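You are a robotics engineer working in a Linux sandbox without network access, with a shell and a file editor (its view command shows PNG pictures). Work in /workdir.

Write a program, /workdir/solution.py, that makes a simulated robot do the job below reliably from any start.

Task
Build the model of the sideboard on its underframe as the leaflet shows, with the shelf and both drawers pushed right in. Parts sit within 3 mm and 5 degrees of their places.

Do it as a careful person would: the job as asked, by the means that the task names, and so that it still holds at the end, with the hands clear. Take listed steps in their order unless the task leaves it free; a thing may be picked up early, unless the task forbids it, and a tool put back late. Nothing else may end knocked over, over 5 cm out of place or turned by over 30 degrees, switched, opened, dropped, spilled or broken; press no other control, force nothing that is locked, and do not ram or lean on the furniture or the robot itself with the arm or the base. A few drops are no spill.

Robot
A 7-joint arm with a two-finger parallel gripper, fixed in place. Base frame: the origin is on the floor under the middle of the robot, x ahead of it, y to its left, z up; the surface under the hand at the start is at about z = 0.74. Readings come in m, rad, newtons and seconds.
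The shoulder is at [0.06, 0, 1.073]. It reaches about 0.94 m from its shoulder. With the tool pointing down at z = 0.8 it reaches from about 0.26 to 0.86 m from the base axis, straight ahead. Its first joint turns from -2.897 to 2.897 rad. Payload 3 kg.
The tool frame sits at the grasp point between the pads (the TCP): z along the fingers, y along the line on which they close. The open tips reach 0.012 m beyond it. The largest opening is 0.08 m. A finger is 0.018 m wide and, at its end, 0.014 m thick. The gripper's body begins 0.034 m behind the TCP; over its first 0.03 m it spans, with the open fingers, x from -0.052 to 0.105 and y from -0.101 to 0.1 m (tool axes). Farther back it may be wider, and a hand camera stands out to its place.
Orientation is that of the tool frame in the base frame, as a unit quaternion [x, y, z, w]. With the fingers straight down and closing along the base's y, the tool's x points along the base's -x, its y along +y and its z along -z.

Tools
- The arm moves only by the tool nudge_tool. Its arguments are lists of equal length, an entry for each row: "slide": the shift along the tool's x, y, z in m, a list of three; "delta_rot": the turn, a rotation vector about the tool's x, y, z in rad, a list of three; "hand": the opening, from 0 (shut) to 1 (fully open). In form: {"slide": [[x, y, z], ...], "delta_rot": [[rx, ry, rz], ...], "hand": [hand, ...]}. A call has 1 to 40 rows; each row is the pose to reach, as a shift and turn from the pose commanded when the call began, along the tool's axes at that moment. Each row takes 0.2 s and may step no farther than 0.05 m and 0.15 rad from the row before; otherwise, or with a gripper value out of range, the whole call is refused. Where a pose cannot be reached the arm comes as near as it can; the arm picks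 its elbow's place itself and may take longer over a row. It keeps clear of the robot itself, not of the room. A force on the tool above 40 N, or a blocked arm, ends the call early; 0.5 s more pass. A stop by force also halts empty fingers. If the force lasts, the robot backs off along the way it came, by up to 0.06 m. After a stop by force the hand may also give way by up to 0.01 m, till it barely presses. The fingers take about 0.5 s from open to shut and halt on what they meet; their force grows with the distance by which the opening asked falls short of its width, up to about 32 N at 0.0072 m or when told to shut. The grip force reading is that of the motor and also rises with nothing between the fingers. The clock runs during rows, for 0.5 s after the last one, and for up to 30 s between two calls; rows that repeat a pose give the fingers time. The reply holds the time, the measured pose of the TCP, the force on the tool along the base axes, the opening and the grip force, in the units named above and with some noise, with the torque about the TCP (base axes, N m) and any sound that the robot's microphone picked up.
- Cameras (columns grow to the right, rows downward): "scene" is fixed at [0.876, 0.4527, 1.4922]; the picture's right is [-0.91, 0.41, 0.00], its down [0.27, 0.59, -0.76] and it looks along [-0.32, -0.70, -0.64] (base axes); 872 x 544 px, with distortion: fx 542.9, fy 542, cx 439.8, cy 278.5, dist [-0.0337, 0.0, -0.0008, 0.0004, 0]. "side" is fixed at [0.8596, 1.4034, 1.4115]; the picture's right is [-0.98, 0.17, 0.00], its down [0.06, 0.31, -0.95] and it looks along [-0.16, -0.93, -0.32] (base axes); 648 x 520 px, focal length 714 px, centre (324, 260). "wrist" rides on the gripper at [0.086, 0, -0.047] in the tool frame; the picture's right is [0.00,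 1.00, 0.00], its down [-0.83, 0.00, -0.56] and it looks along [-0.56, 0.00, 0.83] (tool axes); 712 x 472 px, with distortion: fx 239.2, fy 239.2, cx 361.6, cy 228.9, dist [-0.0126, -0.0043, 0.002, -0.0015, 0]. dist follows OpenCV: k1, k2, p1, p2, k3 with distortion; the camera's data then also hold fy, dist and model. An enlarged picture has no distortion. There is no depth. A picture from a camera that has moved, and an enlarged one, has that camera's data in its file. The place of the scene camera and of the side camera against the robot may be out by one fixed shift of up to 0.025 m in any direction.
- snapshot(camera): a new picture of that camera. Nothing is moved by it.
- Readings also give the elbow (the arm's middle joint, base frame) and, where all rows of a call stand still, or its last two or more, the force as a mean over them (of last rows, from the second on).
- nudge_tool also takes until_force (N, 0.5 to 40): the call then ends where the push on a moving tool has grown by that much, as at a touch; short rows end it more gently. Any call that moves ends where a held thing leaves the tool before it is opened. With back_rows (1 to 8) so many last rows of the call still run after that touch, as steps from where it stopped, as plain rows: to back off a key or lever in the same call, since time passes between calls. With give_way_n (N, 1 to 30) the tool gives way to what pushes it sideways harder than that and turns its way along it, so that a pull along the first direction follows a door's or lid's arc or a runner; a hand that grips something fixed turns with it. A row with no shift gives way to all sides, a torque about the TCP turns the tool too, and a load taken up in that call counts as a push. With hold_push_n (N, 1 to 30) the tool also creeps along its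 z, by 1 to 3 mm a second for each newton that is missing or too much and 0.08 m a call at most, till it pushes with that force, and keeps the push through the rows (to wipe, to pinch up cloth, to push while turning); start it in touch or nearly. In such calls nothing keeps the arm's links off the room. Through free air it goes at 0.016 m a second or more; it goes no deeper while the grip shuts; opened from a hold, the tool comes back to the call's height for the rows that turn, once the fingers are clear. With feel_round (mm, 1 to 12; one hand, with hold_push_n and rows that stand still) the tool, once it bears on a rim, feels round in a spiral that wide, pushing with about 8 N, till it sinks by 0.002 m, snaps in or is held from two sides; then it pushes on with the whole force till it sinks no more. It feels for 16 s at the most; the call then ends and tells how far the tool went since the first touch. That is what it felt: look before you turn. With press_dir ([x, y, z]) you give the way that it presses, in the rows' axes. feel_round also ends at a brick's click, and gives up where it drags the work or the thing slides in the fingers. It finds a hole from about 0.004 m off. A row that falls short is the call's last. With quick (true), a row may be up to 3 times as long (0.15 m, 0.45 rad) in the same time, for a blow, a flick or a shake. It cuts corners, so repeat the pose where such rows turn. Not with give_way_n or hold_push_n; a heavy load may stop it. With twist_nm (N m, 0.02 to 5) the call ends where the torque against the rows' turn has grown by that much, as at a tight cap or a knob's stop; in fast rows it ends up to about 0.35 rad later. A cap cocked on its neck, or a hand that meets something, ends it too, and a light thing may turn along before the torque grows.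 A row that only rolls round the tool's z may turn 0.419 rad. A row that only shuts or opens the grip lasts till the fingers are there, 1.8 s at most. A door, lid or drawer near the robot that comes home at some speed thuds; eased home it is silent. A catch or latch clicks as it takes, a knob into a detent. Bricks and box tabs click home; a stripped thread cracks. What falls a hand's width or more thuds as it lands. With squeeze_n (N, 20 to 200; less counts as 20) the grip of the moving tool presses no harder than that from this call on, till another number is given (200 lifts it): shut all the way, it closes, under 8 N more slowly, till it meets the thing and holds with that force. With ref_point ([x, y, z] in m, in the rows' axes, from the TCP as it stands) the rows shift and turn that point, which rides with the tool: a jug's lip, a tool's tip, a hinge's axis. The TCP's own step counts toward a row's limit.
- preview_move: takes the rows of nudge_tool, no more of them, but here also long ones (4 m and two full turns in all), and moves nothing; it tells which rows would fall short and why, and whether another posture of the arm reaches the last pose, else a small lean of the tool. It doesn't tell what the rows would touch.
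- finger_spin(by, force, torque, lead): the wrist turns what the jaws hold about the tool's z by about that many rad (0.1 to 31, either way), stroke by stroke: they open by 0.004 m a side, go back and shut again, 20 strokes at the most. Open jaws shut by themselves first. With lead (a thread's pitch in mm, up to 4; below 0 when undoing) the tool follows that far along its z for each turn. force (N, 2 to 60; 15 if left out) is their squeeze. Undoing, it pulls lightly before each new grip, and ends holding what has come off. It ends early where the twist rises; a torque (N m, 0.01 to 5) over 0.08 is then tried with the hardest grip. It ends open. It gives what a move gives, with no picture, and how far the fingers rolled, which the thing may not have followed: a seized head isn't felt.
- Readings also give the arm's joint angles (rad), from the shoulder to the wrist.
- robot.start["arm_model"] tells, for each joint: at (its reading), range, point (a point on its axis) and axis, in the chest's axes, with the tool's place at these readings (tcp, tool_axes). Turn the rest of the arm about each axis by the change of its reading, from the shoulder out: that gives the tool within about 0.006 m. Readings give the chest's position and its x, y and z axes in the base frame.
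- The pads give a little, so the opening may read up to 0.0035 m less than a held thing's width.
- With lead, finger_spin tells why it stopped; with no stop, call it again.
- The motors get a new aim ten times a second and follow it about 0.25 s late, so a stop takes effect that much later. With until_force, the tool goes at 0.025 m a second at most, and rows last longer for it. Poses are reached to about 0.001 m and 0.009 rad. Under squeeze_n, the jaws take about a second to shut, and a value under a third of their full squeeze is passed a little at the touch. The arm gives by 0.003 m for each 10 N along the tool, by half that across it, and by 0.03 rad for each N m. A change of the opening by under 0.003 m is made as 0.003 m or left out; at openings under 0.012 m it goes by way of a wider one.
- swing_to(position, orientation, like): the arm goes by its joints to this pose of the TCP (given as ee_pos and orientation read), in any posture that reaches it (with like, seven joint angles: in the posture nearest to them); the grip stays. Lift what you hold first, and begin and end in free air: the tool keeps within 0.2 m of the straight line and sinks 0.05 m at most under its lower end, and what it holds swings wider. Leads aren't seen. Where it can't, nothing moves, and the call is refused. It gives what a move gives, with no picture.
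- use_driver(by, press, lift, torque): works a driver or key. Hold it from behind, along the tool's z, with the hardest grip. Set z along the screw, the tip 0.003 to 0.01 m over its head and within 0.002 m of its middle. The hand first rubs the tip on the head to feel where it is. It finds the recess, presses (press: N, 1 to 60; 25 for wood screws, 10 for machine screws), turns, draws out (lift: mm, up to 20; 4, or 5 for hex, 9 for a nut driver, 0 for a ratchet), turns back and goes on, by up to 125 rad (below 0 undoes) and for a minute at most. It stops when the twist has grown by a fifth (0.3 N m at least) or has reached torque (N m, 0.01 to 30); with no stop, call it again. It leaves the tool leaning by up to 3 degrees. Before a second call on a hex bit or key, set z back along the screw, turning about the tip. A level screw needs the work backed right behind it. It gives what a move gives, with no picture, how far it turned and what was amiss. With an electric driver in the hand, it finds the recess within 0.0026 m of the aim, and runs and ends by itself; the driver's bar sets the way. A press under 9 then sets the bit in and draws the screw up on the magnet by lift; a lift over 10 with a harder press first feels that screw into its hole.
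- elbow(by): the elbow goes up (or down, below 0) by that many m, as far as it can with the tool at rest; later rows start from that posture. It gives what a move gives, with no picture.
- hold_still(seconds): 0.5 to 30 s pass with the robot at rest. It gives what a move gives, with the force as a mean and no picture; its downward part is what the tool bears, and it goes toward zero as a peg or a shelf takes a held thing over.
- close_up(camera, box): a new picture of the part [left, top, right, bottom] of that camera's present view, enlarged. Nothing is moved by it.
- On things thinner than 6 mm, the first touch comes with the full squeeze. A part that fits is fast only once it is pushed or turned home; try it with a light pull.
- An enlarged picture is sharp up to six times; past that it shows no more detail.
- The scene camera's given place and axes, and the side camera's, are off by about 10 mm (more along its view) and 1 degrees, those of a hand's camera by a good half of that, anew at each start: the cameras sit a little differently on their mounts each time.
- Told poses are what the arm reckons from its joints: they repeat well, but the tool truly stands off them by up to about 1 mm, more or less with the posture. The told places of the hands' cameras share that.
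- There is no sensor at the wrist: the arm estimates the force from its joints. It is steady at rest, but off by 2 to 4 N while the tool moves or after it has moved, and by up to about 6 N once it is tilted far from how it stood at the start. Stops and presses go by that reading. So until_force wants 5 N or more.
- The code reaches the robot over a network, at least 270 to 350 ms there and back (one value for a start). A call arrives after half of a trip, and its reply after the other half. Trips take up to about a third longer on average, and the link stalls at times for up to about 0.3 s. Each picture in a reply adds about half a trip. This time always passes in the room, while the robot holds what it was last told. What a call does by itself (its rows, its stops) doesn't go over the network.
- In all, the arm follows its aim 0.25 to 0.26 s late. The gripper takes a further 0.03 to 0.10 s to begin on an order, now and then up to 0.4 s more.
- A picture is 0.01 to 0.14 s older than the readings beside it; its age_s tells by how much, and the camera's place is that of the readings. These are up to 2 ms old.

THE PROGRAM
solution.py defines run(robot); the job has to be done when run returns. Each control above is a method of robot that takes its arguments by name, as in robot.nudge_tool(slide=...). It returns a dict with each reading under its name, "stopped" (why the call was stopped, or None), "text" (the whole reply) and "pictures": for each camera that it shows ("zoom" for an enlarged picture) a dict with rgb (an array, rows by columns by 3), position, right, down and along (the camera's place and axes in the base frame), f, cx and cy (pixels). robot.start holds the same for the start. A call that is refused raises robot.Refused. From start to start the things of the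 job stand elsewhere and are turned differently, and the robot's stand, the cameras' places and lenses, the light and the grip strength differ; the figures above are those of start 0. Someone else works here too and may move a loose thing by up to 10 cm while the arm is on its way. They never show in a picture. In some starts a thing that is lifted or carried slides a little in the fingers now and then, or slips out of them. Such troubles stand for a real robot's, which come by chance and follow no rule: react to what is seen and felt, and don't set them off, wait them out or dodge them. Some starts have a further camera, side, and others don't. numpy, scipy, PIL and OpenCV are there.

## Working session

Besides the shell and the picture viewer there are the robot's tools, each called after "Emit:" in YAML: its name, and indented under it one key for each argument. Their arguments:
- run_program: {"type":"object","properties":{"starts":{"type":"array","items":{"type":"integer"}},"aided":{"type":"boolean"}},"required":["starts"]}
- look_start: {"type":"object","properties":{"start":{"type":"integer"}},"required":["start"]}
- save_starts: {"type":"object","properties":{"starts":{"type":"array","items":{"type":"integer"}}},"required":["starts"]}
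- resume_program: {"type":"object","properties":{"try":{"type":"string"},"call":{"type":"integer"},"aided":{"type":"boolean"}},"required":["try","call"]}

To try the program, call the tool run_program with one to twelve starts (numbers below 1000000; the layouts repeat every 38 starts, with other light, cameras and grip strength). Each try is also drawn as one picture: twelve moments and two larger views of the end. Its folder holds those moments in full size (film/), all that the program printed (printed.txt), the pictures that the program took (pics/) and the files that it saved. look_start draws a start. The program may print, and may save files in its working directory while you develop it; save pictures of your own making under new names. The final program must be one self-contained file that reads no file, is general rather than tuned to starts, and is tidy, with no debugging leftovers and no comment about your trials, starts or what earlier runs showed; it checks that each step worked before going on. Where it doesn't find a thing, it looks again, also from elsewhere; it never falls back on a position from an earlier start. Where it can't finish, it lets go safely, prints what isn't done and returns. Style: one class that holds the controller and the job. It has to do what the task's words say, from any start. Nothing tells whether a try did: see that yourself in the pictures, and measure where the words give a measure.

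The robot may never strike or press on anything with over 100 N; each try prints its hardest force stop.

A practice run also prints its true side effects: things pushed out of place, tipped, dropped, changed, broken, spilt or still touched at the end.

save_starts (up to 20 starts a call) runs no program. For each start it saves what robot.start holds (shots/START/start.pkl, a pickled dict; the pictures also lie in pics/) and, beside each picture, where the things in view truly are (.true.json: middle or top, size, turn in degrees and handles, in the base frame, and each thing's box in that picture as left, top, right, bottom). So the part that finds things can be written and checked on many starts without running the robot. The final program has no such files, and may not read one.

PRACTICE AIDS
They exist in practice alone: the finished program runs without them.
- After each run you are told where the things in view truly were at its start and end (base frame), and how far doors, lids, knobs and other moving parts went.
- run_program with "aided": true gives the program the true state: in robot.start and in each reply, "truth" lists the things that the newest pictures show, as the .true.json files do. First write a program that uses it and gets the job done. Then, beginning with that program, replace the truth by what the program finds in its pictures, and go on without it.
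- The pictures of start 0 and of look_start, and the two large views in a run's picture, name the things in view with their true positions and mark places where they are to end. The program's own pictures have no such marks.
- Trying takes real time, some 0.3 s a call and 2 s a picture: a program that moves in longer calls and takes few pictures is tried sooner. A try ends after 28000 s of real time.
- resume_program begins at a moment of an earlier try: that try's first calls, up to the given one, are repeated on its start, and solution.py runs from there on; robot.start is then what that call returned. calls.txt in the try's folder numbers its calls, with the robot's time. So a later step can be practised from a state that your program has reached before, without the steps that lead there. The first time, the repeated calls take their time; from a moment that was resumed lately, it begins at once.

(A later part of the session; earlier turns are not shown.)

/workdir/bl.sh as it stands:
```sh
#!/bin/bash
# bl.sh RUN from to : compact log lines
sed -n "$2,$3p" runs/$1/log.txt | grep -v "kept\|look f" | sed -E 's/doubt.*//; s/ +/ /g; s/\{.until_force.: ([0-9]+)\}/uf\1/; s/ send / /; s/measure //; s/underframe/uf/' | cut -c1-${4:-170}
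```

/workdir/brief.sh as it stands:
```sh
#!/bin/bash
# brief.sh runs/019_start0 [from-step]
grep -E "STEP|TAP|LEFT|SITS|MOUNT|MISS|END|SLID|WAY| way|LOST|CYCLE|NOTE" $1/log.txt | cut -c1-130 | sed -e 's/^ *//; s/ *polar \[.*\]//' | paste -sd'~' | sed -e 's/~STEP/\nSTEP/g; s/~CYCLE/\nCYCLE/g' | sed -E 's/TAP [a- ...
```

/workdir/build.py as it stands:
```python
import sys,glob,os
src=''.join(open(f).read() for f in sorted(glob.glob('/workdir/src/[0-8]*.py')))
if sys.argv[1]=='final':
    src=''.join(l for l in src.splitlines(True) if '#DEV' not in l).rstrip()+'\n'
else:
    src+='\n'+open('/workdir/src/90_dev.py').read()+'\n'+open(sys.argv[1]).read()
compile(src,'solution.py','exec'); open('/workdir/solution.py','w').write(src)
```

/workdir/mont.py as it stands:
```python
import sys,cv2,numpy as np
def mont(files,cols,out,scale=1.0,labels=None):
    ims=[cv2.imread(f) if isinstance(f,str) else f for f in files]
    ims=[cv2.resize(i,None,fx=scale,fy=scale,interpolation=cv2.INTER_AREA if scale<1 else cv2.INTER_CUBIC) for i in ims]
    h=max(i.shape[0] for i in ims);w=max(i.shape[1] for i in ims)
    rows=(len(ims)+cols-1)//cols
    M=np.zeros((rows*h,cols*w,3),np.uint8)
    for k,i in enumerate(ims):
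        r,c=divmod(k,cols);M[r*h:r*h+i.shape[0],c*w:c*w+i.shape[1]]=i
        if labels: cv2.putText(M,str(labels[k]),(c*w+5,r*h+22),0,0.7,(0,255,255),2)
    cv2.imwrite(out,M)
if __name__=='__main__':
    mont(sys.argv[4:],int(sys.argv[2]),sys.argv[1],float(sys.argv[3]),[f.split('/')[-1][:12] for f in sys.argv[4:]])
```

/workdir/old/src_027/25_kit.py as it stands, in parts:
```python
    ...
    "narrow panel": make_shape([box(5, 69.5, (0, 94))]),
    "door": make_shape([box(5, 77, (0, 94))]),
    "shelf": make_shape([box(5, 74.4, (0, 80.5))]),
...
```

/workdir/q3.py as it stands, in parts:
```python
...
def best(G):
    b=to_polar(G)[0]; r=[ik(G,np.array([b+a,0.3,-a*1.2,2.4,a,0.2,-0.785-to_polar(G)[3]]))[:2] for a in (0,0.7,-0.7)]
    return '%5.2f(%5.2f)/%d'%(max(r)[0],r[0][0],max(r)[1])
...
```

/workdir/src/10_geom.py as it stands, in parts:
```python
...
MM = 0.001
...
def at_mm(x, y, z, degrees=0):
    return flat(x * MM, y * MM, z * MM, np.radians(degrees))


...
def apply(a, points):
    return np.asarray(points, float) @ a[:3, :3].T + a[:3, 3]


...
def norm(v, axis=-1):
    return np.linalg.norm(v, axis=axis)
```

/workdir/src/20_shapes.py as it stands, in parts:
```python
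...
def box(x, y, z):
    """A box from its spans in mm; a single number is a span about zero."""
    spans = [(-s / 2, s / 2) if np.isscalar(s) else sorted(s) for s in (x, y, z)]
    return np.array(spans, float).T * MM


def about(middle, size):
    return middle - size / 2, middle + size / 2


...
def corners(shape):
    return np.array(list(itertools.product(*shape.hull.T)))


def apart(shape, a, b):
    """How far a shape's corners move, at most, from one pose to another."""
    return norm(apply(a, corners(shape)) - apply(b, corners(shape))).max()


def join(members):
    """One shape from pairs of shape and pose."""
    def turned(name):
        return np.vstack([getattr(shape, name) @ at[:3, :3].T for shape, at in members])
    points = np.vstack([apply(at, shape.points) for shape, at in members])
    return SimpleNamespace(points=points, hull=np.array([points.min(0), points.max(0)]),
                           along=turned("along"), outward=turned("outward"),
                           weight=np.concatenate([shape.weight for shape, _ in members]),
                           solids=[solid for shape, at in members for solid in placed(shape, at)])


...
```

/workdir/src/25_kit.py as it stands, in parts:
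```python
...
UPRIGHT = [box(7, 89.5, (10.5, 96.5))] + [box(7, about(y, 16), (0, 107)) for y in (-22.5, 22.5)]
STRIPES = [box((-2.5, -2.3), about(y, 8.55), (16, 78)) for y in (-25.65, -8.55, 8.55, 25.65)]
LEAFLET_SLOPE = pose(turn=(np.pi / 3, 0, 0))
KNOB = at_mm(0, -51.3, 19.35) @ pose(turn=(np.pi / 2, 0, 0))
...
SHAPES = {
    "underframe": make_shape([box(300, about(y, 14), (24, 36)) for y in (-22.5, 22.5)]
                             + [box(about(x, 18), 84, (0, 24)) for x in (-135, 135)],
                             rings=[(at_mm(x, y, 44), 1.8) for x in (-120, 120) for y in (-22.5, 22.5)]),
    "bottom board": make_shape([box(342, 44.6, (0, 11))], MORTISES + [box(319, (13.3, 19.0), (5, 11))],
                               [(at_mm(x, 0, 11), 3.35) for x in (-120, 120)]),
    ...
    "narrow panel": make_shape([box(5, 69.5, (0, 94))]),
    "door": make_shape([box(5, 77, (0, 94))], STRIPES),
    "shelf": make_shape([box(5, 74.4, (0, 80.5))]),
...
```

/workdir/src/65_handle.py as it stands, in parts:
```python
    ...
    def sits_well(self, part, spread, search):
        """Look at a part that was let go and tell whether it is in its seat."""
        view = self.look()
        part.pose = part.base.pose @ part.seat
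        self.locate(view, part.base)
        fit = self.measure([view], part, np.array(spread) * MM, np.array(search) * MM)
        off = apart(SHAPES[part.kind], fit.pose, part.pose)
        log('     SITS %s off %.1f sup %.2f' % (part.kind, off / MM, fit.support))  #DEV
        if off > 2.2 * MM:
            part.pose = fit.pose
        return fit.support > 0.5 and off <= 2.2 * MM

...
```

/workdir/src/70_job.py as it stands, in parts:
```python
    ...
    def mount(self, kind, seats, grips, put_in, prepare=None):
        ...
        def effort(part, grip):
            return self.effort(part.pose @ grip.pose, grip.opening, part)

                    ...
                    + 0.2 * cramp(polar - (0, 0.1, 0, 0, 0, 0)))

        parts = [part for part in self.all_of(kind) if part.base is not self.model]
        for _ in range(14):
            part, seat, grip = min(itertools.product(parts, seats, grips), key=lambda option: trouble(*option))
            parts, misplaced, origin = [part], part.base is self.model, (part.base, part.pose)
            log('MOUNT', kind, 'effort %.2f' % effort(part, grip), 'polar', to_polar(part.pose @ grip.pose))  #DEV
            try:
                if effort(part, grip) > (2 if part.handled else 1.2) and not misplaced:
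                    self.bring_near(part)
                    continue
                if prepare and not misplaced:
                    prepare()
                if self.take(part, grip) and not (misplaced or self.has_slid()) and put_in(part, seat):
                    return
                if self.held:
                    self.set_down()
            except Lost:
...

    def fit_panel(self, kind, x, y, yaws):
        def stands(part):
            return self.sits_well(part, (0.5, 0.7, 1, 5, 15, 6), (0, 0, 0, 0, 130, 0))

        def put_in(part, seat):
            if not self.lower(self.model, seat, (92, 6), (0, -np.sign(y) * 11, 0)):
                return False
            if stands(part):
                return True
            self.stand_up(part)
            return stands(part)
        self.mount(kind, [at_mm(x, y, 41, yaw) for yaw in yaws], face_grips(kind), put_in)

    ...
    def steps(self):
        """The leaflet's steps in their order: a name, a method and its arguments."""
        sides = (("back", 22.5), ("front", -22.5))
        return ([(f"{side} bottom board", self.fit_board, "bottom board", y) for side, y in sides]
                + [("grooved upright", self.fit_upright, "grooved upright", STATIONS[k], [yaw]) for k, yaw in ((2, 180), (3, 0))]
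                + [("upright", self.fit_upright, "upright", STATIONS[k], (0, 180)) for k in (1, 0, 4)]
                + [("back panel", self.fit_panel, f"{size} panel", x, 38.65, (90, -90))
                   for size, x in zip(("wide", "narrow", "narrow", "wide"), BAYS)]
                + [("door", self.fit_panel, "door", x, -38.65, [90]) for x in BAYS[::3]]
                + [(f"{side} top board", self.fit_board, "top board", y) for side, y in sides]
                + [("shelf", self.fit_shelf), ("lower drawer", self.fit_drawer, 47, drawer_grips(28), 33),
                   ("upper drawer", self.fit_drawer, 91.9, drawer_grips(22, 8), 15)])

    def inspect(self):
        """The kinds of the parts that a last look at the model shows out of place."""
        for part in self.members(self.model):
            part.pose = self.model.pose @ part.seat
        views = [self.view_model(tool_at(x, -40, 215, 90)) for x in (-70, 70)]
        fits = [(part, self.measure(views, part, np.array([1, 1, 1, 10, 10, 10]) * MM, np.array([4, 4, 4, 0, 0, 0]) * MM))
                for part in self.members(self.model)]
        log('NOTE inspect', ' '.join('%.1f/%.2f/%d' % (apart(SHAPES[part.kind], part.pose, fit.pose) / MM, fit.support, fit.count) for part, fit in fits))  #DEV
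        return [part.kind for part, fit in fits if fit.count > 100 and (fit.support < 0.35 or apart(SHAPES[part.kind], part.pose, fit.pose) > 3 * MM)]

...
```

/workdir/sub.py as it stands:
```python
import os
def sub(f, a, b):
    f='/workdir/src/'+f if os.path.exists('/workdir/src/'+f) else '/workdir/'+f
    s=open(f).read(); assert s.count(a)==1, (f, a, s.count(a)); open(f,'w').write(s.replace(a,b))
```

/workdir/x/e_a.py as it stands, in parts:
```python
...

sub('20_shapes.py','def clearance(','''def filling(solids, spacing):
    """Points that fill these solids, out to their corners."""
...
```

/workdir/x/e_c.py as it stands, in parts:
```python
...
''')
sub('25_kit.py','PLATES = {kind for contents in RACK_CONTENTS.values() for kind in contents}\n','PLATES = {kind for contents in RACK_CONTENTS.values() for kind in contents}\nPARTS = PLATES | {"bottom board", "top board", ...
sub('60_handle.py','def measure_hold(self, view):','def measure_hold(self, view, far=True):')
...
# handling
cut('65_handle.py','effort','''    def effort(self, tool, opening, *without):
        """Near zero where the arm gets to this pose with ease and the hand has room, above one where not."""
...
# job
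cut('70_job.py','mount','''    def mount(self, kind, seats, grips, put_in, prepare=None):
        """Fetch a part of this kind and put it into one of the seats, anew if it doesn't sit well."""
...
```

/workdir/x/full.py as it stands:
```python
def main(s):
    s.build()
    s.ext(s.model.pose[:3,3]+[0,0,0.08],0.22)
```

```bash
cd /workdir; n=$(grep -n "STEP 1 " runs/028_start10/log.txt | cut -d: -f1); ./bl.sh 028_start10 $n $((n+52)) 200; echo; n=$(grep -n "STEP 10 " runs/028_start17/log.txt | cut -d: -f1); ./bl.sh 028_start17 $n $((n+40)) 200
```

```text
STEP 1 front bottom board
MOUNT bottom board effort 0.07 polar [-0.13 0.4 0.76 0.92 0. -0. ]
 38 t103 n29 err [-0.61 0.79 -0.50 | -3.0 -0.5 -0.5] F[0.2, 0.5, 2.4] q-0.7,0.1,0.5,2.7,-0.2,0.3,-0.8 w52.1 
 locate bottom board sup 0.92 n543 d [-0.18 0.50 0.05 | -1.1 1.6 -1.1]
 40 t105 n4 err [-0.58 -0.27 -0.77 | -0.1 1.7 0.6] F[-0.5, 1.0, 1.1] q-0.5,0.3,0.2,2.7,-0.5,0.2,-0.5 w52.1 
 41 t107 n4 uf9 err [-0.38 -0.07 -0.16 | -0.1 1.7 0.6] F[-0.1, 2.2, 1.2] q-0.4,0.4,0.2,2.7,-0.5,0.1,-0.5 w52.1 
 42 t108 n1 err [-0.36 -0.16 -0.25 | -1.2 -1.0 0.6] F[0.54, 2.06, 1.45] q-0.4,0.4,0.2,2.7,-0.5,0.1,-0.5 w43.7 
 43 t111 n6 err [-0.56 -0.06 0.35 | -0.1 1.6 0.6] F[-1.0, 1.6, -0.3] q-0.6,0.2,0.4,2.7,-0.3,0.3,-0.7 w43.7 [-162.38 -171.37 50.39 | 3.9 -2.3 -3129.4] 
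 hold sup 0.95 w2260 d(tool) [-0.16 0.69 0.07 | 0.3 -1.0 0.9] 
 45 t115 n12 err [0.36 0.06 -0.20 | 2.4 0.8 3.1] F[0.0, 1.15, 0.49] q-1.0,0.1,0.4,2.7,-0.1,0.3,-1.3 w43.7 [-0.31 -94.83 71.81 | -1.8 -3.5 -3138.5] 
 hold sup 0.95 w2152 d(tool) [0.01 -0.00 0.00 | 0.4 -0.5 0.3] 
 locate uf sup 0.92 n507 d [0.19 -1.13 -0.24 | 0.9 -0.3 -0.2]
 47 t117 n3 err [0.24 0.21 0.11 | 3.3 0.6 3.1] F[-1.1, 1.7, 2.2] q-1.0,0.3,0.3,2.5,-0.2,0.4,-1.2 w43.7 [-0.37 -22.48 69.11 | -3.0 -4.3 -3138.5] 
 48 t118 n3 uf9 err [0.34 0.21 0.11 | 3.3 0.6 4.9] F[-1.6, 0.5, 0.0] q-1.0,0.3,0.3,2.5,-0.3,0.4,-1.2 w43.7 [-0.43 -22.44 47.11 | -3.0 -4.3 -3136.7] 
 49 t120 n2 err [0.14 0.21 -0.09 | 3.3 0.6 3.1] F[-1.7, 0.6, -0.1] q-1.0,0.3,0.3,2.5,-0.3,0.4,-1.2 w43.7 [-0.29 -22.58 46.41 | -3.0 -4.3 -3138.5] 
 50 t121 n3 err [0.24 0.21 0.51 | 0.4 -2.8 3.1] F[0.6, 1.1, 0.3] q-1.0,0.3,0.3,2.5,-0.3,0.3,-1.2 w43.7 [-0.37 -22.43 47.01 | -3.5 2.7 -3138.5] 
 51 t122 n3 err [0.34 0.41 -0.29 | -0.9 5.4 0.4] F[-0.1, 1.1, 0.6] q-0.9,0.3,0.3,2.5,-0.3,0.4,-1.2 w43.7 [-0.46 -22.59 46.21 | 6.9 -5.0 -3141.1] 
 52 t124 n3 err [0.24 0.21 0.41 | 2.2 -2.0 2.3] F[0.0, 1.5, 0.6] q-1.0,0.3,0.3,2.5,-0.3,0.3,-1.2 w43.7 [-0.38 -22.46 46.91 | -4.7 -0.2 -3139.3] 
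 53 t125 n3 err [0.54 0.01 -0.59 | 0.7 1.7 0.4] F[0.0, 0.8, 0.8] q-1.0,0.3,0.3,2.5,-0.3,0.4,-1.2 w43.7 [-0.39 -22.14 45.91 | 1.1 -2.6 -3141.2] 
 54 t127 n4 err [0.54 0.11 -0.29 | 0.7 1.7 0.4] F[0.6, 0.2, 1.1] q-0.9,0.4,0.3,2.5,-0.3,0.3,-1.2 w43.7 [-0.45 -22.22 40.71 | 1.1 -2.6 -3141.2] 
 TAP bottom board rim 8.0 at 0.0 0.0 left -3.1
 55 t128 n2 uf8 err [0.44 0.01 -0.49 | 0.7 1.7 0.4] F[0.6, 0.4, 1.0] q-0.9,0.4,0.3,2.5,-0.3,0.3,-1.2 w43.7 [-0.31 -22.22 40.61 | 1.1 -2.6 -3141.2] 
 hold sup 0.92 w2113 d(tool) [-0.03 0.05 0.09 | 0.1 -1.0 0.2] 
 LEFT -0.5
 57 t130 n1 err [0.54 0.01 -0.39 | 0.7 1.7 0.4] F[0.59, 0.41, 1.82] q-0.9,0.4,0.3,2.5,-0.3,0.3,-1.2 w51.7 
 58 t132 n6 err [0.24 0.61 -0.29 | 0.7 1.7 0.4] F[0.2, 2.0, 1.1] q-1.0,0.2,0.4,2.5,-0.1,0.5,-1.3 w51.7 
 locate uf sup 0.91 n985 d [-0.02 0.06 0.28 | -2.2 -0.4 0.0]
 bottom board sup 0.94 n546 d [0.54 0.22 -1.25 | 0.8 -6.5 0.2] 
 SITS bottom board off 2.5 sup 0.94
MOUNT bottom board effort 5.09 polar [-0.61 0.47 0.79 1.39 0.01 0. ]
 60 t134 n2 err [-0.16 0.01 0.49 | -0.8 -2.9 1.4] F[-1.1, 0.8, 1.7] q-1.0,0.2,0.4,2.5,-0.1,0.5,-1.3 w51.7 
 locate uf sup 0.94 n987 d [-0.16 0.07 0.21 | -3.5 0.7 0.6]
 bottom board sup 0.95 n537 d [-0.03 0.05 0.20 | 0.4 2.0 0.6] 
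 62 t136 n4 err [0.20 -0.13 -0.05 | -2.4 -2.1 0.2] F[-1.2, 1.2, -0.1] q-1.0,0.3,0.3,2.5,-0.3,0.4,-1.2 w51.7 
 63 t138 n5 uf9 err [0.70 0.37 5.10 | -4.2 -2.8 0.2] F[-2.1, 0.8, 4.0] q-0.9,0.4,0.3,2.5,-0.3,0.3,-1.2 w51.7 stopped in row 4: the force on the tool changed by as much as was asked; the commanded pose
 {'stopped in row 4': "the force on the tool changed by as much as was asked; the commanded pose now lies on the row's line, as far along as the tool got"}
 64 t140 n4 err [-0.80 -0.30 0.20 | 1.8 0.8 0.0] F[-1.4, 0.2, 1.0] q-1.0,0.2,0.4,2.5,-0.2,0.5,-1.3 w51.7 
MOUNT bottom board effort 4.99 polar [-0.61 0.47 0.79 1.4 0.01 0. ]
 65 t141 n2 err [0.20 -0.03 -0.20 | 5.8 -0.8 -1.7] F[-0.8, 1.7, 0.6] q-1.0,0.2,0.4,2.5,-0.1,0.5,-1.3 w51.7 
 locate uf sup 0.93 n977 d [0.02 0.04 0.04 | 0.3 0.6 -0.2]
 bottom board sup 0.94 n535 d [-0.03 0.05 0.10 | 0.3 0.4 0.3] 
 67 t143 n4 err [0.12 -0.51 0.02 | 4.9 1.1 0.0] F[-0.2, 1.2, 1.1] q-1.0,0.3,0.3,2.5,-0.2,0.4,-1.2 w51.7 
 68 t145 n5 uf9 err [0.52 -0.11 5.09 | 0.2 -3.1 0.0] F[-1.0, 0.7, 2.5] q-0.9,0.4,0.3,2.5,-0.3,0.3,-1.2 w51.7 stopped in row 5: the force on the tool changed by as much as was asked; the commanded pose

STEP 10 back panel
MOUNT wide panel effort 3.80 polar [-0.46 0.83 0.82 -1.21 -0. 0. ]
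NOTE near effort 0.52 [0.00 0.00 88.00 | 3114.7 -0.0 410.1] [-0.46 0.83 0.83 3.51 0.09 -0.24]
 214 t438 n18 err [-0.53 -0.55 0.40 | -4.5 -1.6 -1.6] F[-0.41, -2.19, -0.86] q-0.7,1.1,0.4,1.0,-0.3,0.9,-3.4 w79.9 
 locate panel rack sup 0.92 n536 d [-0.48 0.61 0.10 | 3.1 2.2 1.0]
 wide panel sup 0.91 n84 d [-0.06 -0.06 -0.10 | -0.5 -0.0 0.1] 
 216 t440 n4 err [0.26 -0.25 0.03 | 0.8 0.3 -1.5] F[-0.3, -1.4, -1.3] q-0.7,1.1,0.4,0.9,-0.3,0.9,-3.4 w79.9 
 217 t443 n8 uf9 err [0.36 0.05 0.10 | 0.9 2.2 -1.5] F[-0.7, -0.3, 0.2] q-0.7,1.2,0.4,0.9,-0.3,0.8,-3.4 w79.9 
 218 t445 n1 err [0.34 0.04 0.10 | 0.9 2.2 -1.4] F[-0.66, -0.33, 0.21] q-0.7,1.2,0.4,0.9,-0.3,0.8,-3.4 w76.7 
 219 t447 n6 err [0.34 0.24 0.20 | 0.8 0.2 -1.4] F[0.3, -1.1, -2.2] q-0.7,1.1,0.4,1.0,-0.3,0.9,-3.4 w76.7 
 hold sup 0.85 w848 d(tool) [-0.10 0.79 -0.30 | 0.1 -2.9 -0.4] 
 222 t456 n33 err [-0.20 0.24 -0.24 | 2.6 -1.9 -4.1] F[-1.14, 0.44, -0.1] q-0.4,1.0,-0.2,0.9,0.1,1.4,-0.4 w76.7 
 hold sup 0.98 w926 d(tool) [0.22 0.07 -0.12 | 0.2 -2.4 -0.2] 
 locate panel rack sup 0.51 n696 d [0.47 0.66 -0.08 | -2.2 -5.8 -0.4]
 224 t460 n11 err [-0.30 0.62 -0.48 | -1.6 4.2 -2.2] F[-0.78, -0.13, -1.95] q-0.5,0.5,-0.2,1.5,0.1,1.2,-0.6 w76.7 
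 226 t463 n10 err [-0.32 0.32 0.22 | -1.9 0.5 2.7] F[-1.09, -0.31, -0.81] q-0.3,0.6,-0.2,1.3,0.1,1.2,-0.1 w76.7 
 228 t466 n10 err [0.05 -0.32 -0.28 | -0.8 -1.8 0.7] F[-1.31, -0.68, -1.74] q-0.1,0.5,-0.3,1.5,0.1,1.2,0.4 w76.7 [243.59 79.65 206.11 | 303.7 139.3 -2260.1] 
NOTE seek panel rack 0.75 [716.73 -359.96 739.55 | -0.3 4.1 -95.8]
 230 t472 n12 err [-0.31 -0.10 -0.42 | 1.8 2.2 1.5] F[-1.58, 0.64, -0.07] q-0.4,1.0,-0.2,0.9,0.0,1.4,-0.4 w76.7 
 hold sup 0.98 w930 d(tool) [0.14 0.03 -0.05 | 0.2 -1.1 0.1] 
 locate panel rack sup 0.52 n694 d [0.25 0.24 -0.53 | 0.6 -4.4 -0.3]
 232 t476 n11 err [0.22 0.44 0.08 | -2.0 0.2 -0.7] F[-1.23, -0.22, -2.03] q-0.5,0.5,-0.2,1.5,0.1,1.2,-0.6 w76.7 
 234 t479 n10 err [0.62 -0.02 0.38 | -0.5 -1.9 2.2] F[-0.47, 0.19, -1.36] q-0.3,0.6,-0.2,1.3,0.1,1.2,-0.1 w76.7 
 236 t483 n10 err [0.14 -0.35 0.18 | -4.5 -0.2 1.9] F[-0.53, 0.48, -1.43] q-0.1,0.5,-0.2,1.5,0.1,1.2,0.4 w76.7 [243.42 79.58 206.67 | 308.5 136.5 -2257.5] 
NOTE seek panel rack 0.74 [716.85 -359.90 739.19 | -1.1 3.0 -96.2]
 238 t488 n12 err [-0.52 0.50 0.14 | -0.3 0.2 -1.9] F[-1.49, -0.35, -1.1] q-0.4,1.0,-0.1,0.9,0.0,1.4,-0.4 w76.7 
```

```bash
cd /workdir; ls runs/028_start17/fit*.jpg | tail -22 | head -8; python3 mont.py /tmp/m.png 2 1.0 runs/028_start17/fit0215.jpg runs/028_start17/fit0223.jpg runs/028_start10/fit0059.jpg runs/028_start10/fit0046.jpg
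```

```text
runs/028_start17/fit0134.jpg
runs/028_start17/fit0142.jpg
runs/028_start17/fit0144.jpg
runs/028_start17/fit0149.jpg
runs/028_start17/fit0152.jpg
runs/028_start17/fit0165.jpg
runs/028_start17/fit0168.jpg
runs/028_start17/fit0173.jpg
```

View /tmp/m.png

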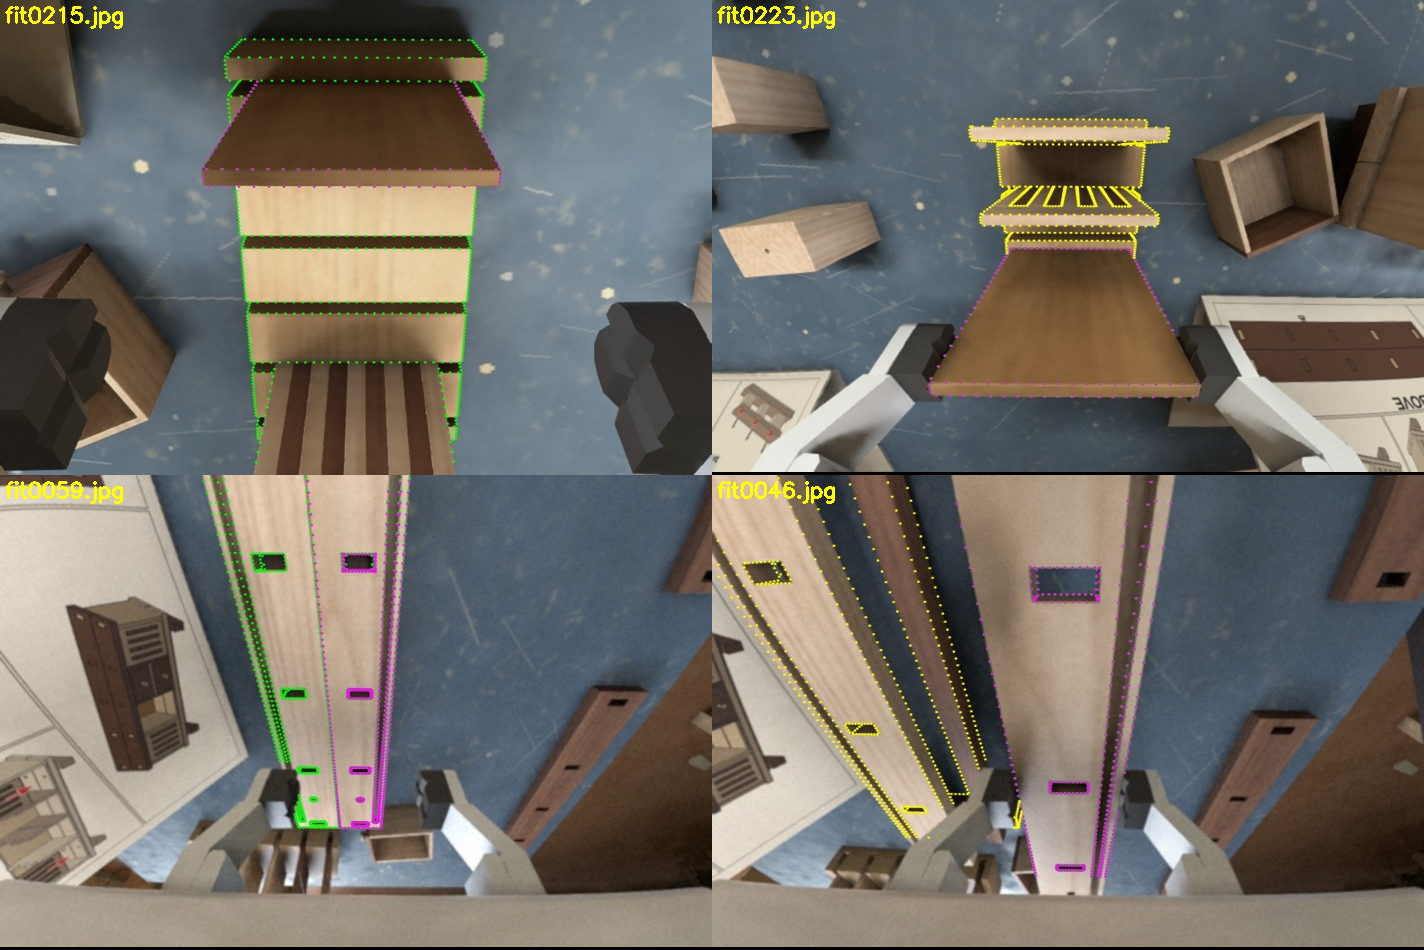

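```bash
cd /workdir; cat > x/ov.py <<'EOF'
# raw crop of the picture that belongs to my call number n
import sys,glob,cv2,numpy as np
def raw(run,n):
    ref=cv2.imread(f'runs/{run}/fit{n:04d}.jpg').astype(float); best=None
    for f in glob.glob(f'runs/{run}/pics/*.png'):
        k=int(f.split('/')[-1].split('_')[0])
        if abs(k-n)>60+n: continue
        im=cv2.imread(f)
        if im.shape==ref.shape:
            d=np.abs(im[::8,::8]-ref[::8,::8]).mean()
            if best is None or d<best[0]: best=(d,f)
    return best[1]
if __name__=='__main__': print(raw(sys.argv[1],int(sys.argv[2])))
EOF
f=$(python3 x/ov.py 028_start17 223); echo $f; python3 -c "
import cv2,numpy as np
a=cv2.imread('$f')[100:280,230:490]; b=cv2.imread('runs/028_start17/fit0223.jpg')[100:280,230:490]
cv2.imwrite('/tmp/m.png',cv2.resize(np.hstack([a,b]),None,fx=2.6,fy=2.6,interpolation=cv2.INTER_CUBIC))"
```

```text
runs/028_start17/pics/258_wrist.png
```

View /tmp/m.png

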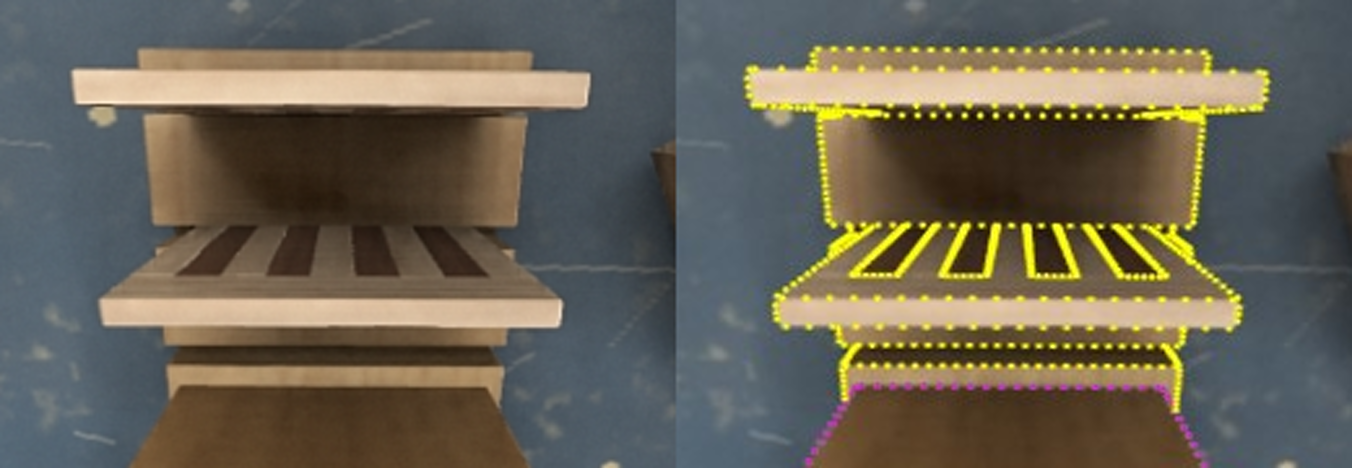

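```bash
cd /workdir; python3 - <<'EOF'
from sub import sub
sub('25_kit.py','''STRIPES = [box((-2.5, -2.3), about(y, 8.55), (16, 78)) for y in (-25.65, -8.55, 8.55, 25.65)]
''','')
sub('25_kit.py','''[box(5, 77, (0, 94))], STRIPES)''','''[box(5, 77, (0, 94))])''')
sub('70_job.py','''x, -38.65, [90]) for x''','''x, -38.65) for x''')
sub('70_job.py','''x, 38.65, (90, -90))
                   for size''','''x, 38.65) for size''')
sub('70_job.py','def fit_panel(self, kind, x, y, yaws):','def fit_panel(self, kind, x, y):')
sub('70_job.py','[at_mm(x, y, 41, yaw) for yaw in yaws]','[at_mm(x, y, 41, yaw) for yaw in (90, -90)]')
sub('20_shapes.py','''def join(members):''','''def unseated(shape, where, seat):
    """How far a shape's corners are beside or above where they belong, at most."""
    ways = apply(where, corners(shape)) - apply(seat, corners(shape))
    return norm(np.maximum(ways, (-np.inf, -np.inf, 0))).max()


def join(members):''')
sub('65_handle.py','off = apart(SHAPES[part.kind], fit.pose, part.pose)','off = unseated(SHAPES[part.kind], fit.pose, part.pose)')
sub('70_job.py','''            try:
                if effort(part, grip) > (2 if part.handled else 1.2) and not misplaced:''','''            if misplaced and effort(part, grip) > 3:
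                return
            try:
                if effort(part, grip) > (2 if part.handled else 1.2) and not misplaced:''')
EOF
grep -n "back panel" src/70_job.py; python3 build.py x/full.py; grep CK runs/028_start1/log.txt
```

```text
226:                + [("back panel", self.fit_panel, f"{size} panel", x, 38.65) for size, x in zip(("wide", "narrow", "narrow", "wide"), BAYS)]
CK 18 surveyed real 92
CK 40 done 1 real 175
CK 48 lost real 197
```

```bash
cd /workdir; python3 - <<'EOF'
from sub import sub
sub('70_job.py','''            if misplaced and effort(part, grip) > 3:
                return
''','''            if misplaced and effort(part, grip) > 3:
                if kind in self.inspect():
                    break
                return
''')
sub('70_job.py','fit.support < 0.35 or apart(SHAPES[part.kind], part.pose, fit.pose) > 3 * MM','fit.support < 0.35 or unseated(SHAPES[part.kind], fit.pose, part.pose) > 3 * MM')
sub('70_job.py','The kinds of the parts that a last look at the model shows out of place.','The kinds of the parts that a look over the whole model shows out of place.')
EOF
python3 build.py x/full.py; sed -n 40,52p runs/028_start1/calls.txt | cut -c1-150; grep -n "CK 48" -B6 runs/028_start1/log.txt | cut -c1-200
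```

```text
40 105.6 s snapshot
41 109.9 s nudge_tool
42 110.3 s snapshot
43 112.1 s nudge_tool
44 113.7 s nudge_tool
45 115.5 s nudge_tool
46 117.6 s nudge_tool
47 117.9 s snapshot
48 121.1 s nudge_tool
49 122.5 s nudge_tool
50 124.4 s nudge_tool
51 127.7 s nudge_tool
52 128.0 s snapshot
65-  45 t116 send n1  err [0.25 -0.02 -0.11 | 1.0 1.3 -1.8] F[0.23, 1.31, 1.44] q-0.4,0.4,-0.1,2.6,0.2,0.2,0.9 w43.7  
66-  46 t118 send n6  err [-0.45 0.18 -0.01 | 1.0 1.3 -1.8] F[1.4, 0.5, -2.5] q-0.3,0.2,-0.2,2.6,0.2,0.3,0.9 w43.7  
67-  47 look f239 off [-0.08 0.03 -0.15 | -0.2 0.9 -2.0]
68-     kept 0.77 w2474 [0.21 0.49 0.05 | 0.1 -3.3 0.5]
69-     hold sup 0.77 w2474 d(tool) [0.21 0.49 0.05 | 0.1 -3.3 0.5] doubt [0.02 0.04 0.03 1.36 0.3  0.43]
70-LOST stopped in row 8: the held thing left the tool; the commanded pose is now the measured one
71:CK 48 lost real 197
```

Emit:
resume_program:
  try: "028_start1"
  call: 48

```text
start 1: the program ran to its end; ended at 1188 s after 562 calls; force stops 0; side effects: none; picture: runs/029_start1/film.png
truly, at the start (base frame, m): model underframe middle [0.552, -0.007, 0.762], turned -87.0 degrees; bottom board middle [0.41, 0.226, 0.746], turned -92.0 degrees; top board middle [0.34, 0.195, 0.746], turned -90.0 degrees; bottom board middle [0.42, -0.233, 0.746], turned 86.0 degrees; top board middle [0.315, -0.184, 0.745], turned 83.0 degrees; upright middle [0.555, 0.395, 0.801], turned 174.0 degrees; upright middle [0.59, 0.391, 0.801], turned 174.0 degrees; grooved upright middle [0.485, 0.402, 0.801], turned 174.0 degrees; grooved upright middle [0.52, 0.398, 0.801], turned 174.0 degrees; upright middle [0.625, 0.388, 0.801], turned 174.0 degrees; wide back panel middle [0.603, -0.383, 0.795], turned -101.0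 degrees; narrow back panel middle [0.637, -0.389, 0.795], turned -101.0 degrees; narrow back panel middle [0.672, -0.396, 0.795], turned -101.0 degrees; wide back panel middle [0.706, -0.403, 0.795], turned -101.0 degrees; striped model door middle [0.534, -0.37, 0.795], turned -101.0 degrees; striped model door middle [0.568, -0.376, 0.795], turned -101.0 degrees
truly, at the end (base frame, m): model underframe middle [0.556, -0.007, 0.762], turned -87.0 degrees; bottom board middle [0.579, -0.006, 0.781], turned 93.0 degrees; top board middle [0.534, -0.008, 0.878], turned 93.0 degrees; bottom board middle [0.534, -0.008, 0.781], turned -87.0 degrees; top board middle [0.579, -0.006, 0.878], turned 93.0 degrees; upright middle [0.552, 0.071, 0.83], turned 93.0 degrees; upright middle [0.548, 0.156, 0.83], turned 93.0 degrees; grooved upright middle [0.556, -0.007, 0.83], turned -87.0 degrees; grooved upright middle [0.561, -0.085, 0.83], turned 93.0 degrees; upright middle [0.565, -0.17, 0.83], turned 93.0 degrees; wide back panel middle [0.589, 0.115, 0.828], turned 93.0 degrees; narrow back panel middle [0.593, 0.034, 0.828], turned 93.0 degrees; narrow back panel middle [0.598, -0.044, 0.828], turned -87.0 degrees; wide back panel middle [0.601, -0.125, 0.828], turned -87.0 degrees; striped model door middle [0.511, 0.112, 0.828], turned 93.0 degrees; striped model door middle [0.524, -0.129, 0.828], turned -87.0 degrees
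The sideboard is built.
```

```bash
cd /workdir; ./brief.sh runs/029_start1 0 420; grep -c swivel runs/029_start1/log.txt; grep -E "MISS|refused|stopped" runs/029_start1/log.txt | cut -c1-260 | head
```

```text
STEP 1 front bottom board~e 0.01~NOTE seek bottom board 0.94 [419.12 -209.07 745.99 | -2.3 36.9 -1192.3]~e 0.04~LOST stopped in row 23: the held thing left the tool; the commanded pose is now the measured one~NOTE seek bottom board 0.94 [385.48 -112.89 745.90 | 221.7 171.6 1319.2]~e 0.12~T 8 -2.8~LEFT 0.4~off 0.3 sup 0.96
STEP 2 grooved upright~e 0.86~T 10.5 -2.2~LEFT 0.7~off 0.7 sup 0.71
STEP 3 grooved upright~e 0.86~T 10.5 -2.8~LEFT 0.3~off 0.4 sup 0.76
STEP 4 upright~e 0.86~T 10.5 -3.0~LEFT 0.3~off 1.2 sup 0.67
STEP 5 upright~e 0.86~T 10.5 -3.0~LEFT 0.6~off 0.6 sup 0.67
STEP 6 upright~e 0.09~T 10.5 -2.7~LEFT 0.6~off 0.4 sup 0.72
STEP 7 back panel~e 0.11~T 92 -3.4~T 6 -3.2~LEFT 0.4~off 0.5 sup 0.86
STEP 8 back panel~e 0.11~T 92 -3.0~T 6 -2.5~LEFT -0.1~off 0.4 sup 0.84
STEP 9 back panel~e 0.12~T 92 -2.8~T 6 -3.0~LEFT 0.5~off 1 sup 0.87
STEP 10 back panel~e 0.04~T 92 -2.9~T 6 -3.0~LEFT 0.5~off 0.8 sup 0.82
STEP 11 door~e 0.11~T 92 -3.5~T 6 -3.2~LEFT -0.4~off 0.5 sup 0.91
STEP 12 door~e 0.03~T 92 -3.1~T 6 -3.0~LEFT 0.4~off 0.4 sup 0.88
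STEP 13 back top board~e 0.10~NOTE panels 0.7/0.93 0.5/0.94 0.7/0.67 0.4/0.95~T 10.5 -2.6~LEFT 0.2~off 1.2 sup 0.93
STEP 14 front top board~e 0.08~NOTE panels 0.5/0.95 0.4/0.94~T 10.5 -3.1~LEFT 0.2~off 0.1 sup 0.87
STEP 15 shelf~e 0.07~NOTE swivel refused [-1.25  0.19  1.38  2.95 -0.91  0.23  0.2 ]~NOTE swivel refused [-1.25  0.19  1.38  2.95 -0.91  0.23  0.2 ]~NOTE swivel refused [-1.24  0.15  1.39  2.96 -0.79  0.2   0.12]~NOTE swivel refused [-1.24  0.15  1.39  2.96 -0.79  0.2   0.12]~NOTE swivel refused [-1.24  0.15  1.39  2.96 -0.79  0.2   0.12]~LOST stopped in row 1: the held thing left the tool; the commanded pose is now 
STEP 16 lower drawer~e 12.86~NOTE near effort 0.06 [0.00 25.00 33.00 | 2221.4 -2221.4 -0.0] [ 0.46  0.62  0.77 -0.13  0.   -0.  ]~e 0.34~SLIDE at 0 0 shove -0 held 0.1~way 29.0~WAY 0.70 [-0.03 0.61 -0.17 | -1.2 -1.5 0.1]
STEP 17 upper drawer~e 23.31~NOTE near effort 0.13 [0.00 38.00 33.00 | 0 2792.5 0.0] [-0.48  0.52  0.77  2.26  0.27  0.22]~e 0.01~SLIDE at 0 0 shove -0.1 held 0.1~way 20.0~WAY 0.85 [0.27 1.46 -0.37 | 8 -2.8 3.5]~NOTE inspect 1.8/0.82/26 0.9/0.76/612 1.2/0.88/794 1.6/0.86/645 1.5/0.89/177 1.2/0.85/245 1.1/0.81/143 0.7/0.84/115 0.8/0.94/204 0~END real 2028
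51
LOST stopped in row 23: the held thing left the tool; the commanded pose is now the measured one
 373 t768 send n7 {'until_force': 8} err [0.85 0.08 6.20 | 0.9 -1.8 4.3] F[0.7, 0.5, 0.7] q0.4,0.2,0.1,2.7,-0.1,0.2,-0.3 w74.2  stopped in row 6: the force on the tool changed by as much as was asked; the commanded pose now lies on the row's line, as far along
       {'stopped in row 6': "the force on the tool changed by as much as was asked; the commanded pose now lies on the row's line, as far along as the tool got"}
 384 t788 send n6  err [-20.17 54.64 6.25 | -46.4 69.9 264.1] F[0.1, -0.6, -1.4] q-1.3,0.1,1.5,3.0,-0.5,0.2,-0.1 w74.2 [-179.25 -158.36 51.06 | 514.2 1212.0 -678.0] stopped in row 5: the arm was blocked (arm near the robot's body); the commanded pose is now th
       {'out of reach, approached as far as the arm can': "row 4 (row 4: the arm would meet the robot's body; short by 0.007 m and 0.017 rad)", 'stopped in row 5': "the arm was blocked (arm near the robot's body); the commanded pose is now the measured one"}
NOTE swivel refused [-1.25  0.19  1.38  2.95 -0.91  0.23  0.2 ]
NOTE swivel refused [-1.25  0.19  1.38  2.95 -0.91  0.23  0.2 ]
NOTE swivel refused [-1.24  0.15  1.39  2.96 -0.79  0.2   0.12]
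NOTE swivel refused [-1.24  0.15  1.39  2.96 -0.79  0.2   0.12]
NOTE swivel refused [-1.24  0.15  1.39  2.96 -0.79  0.2   0.12]
```

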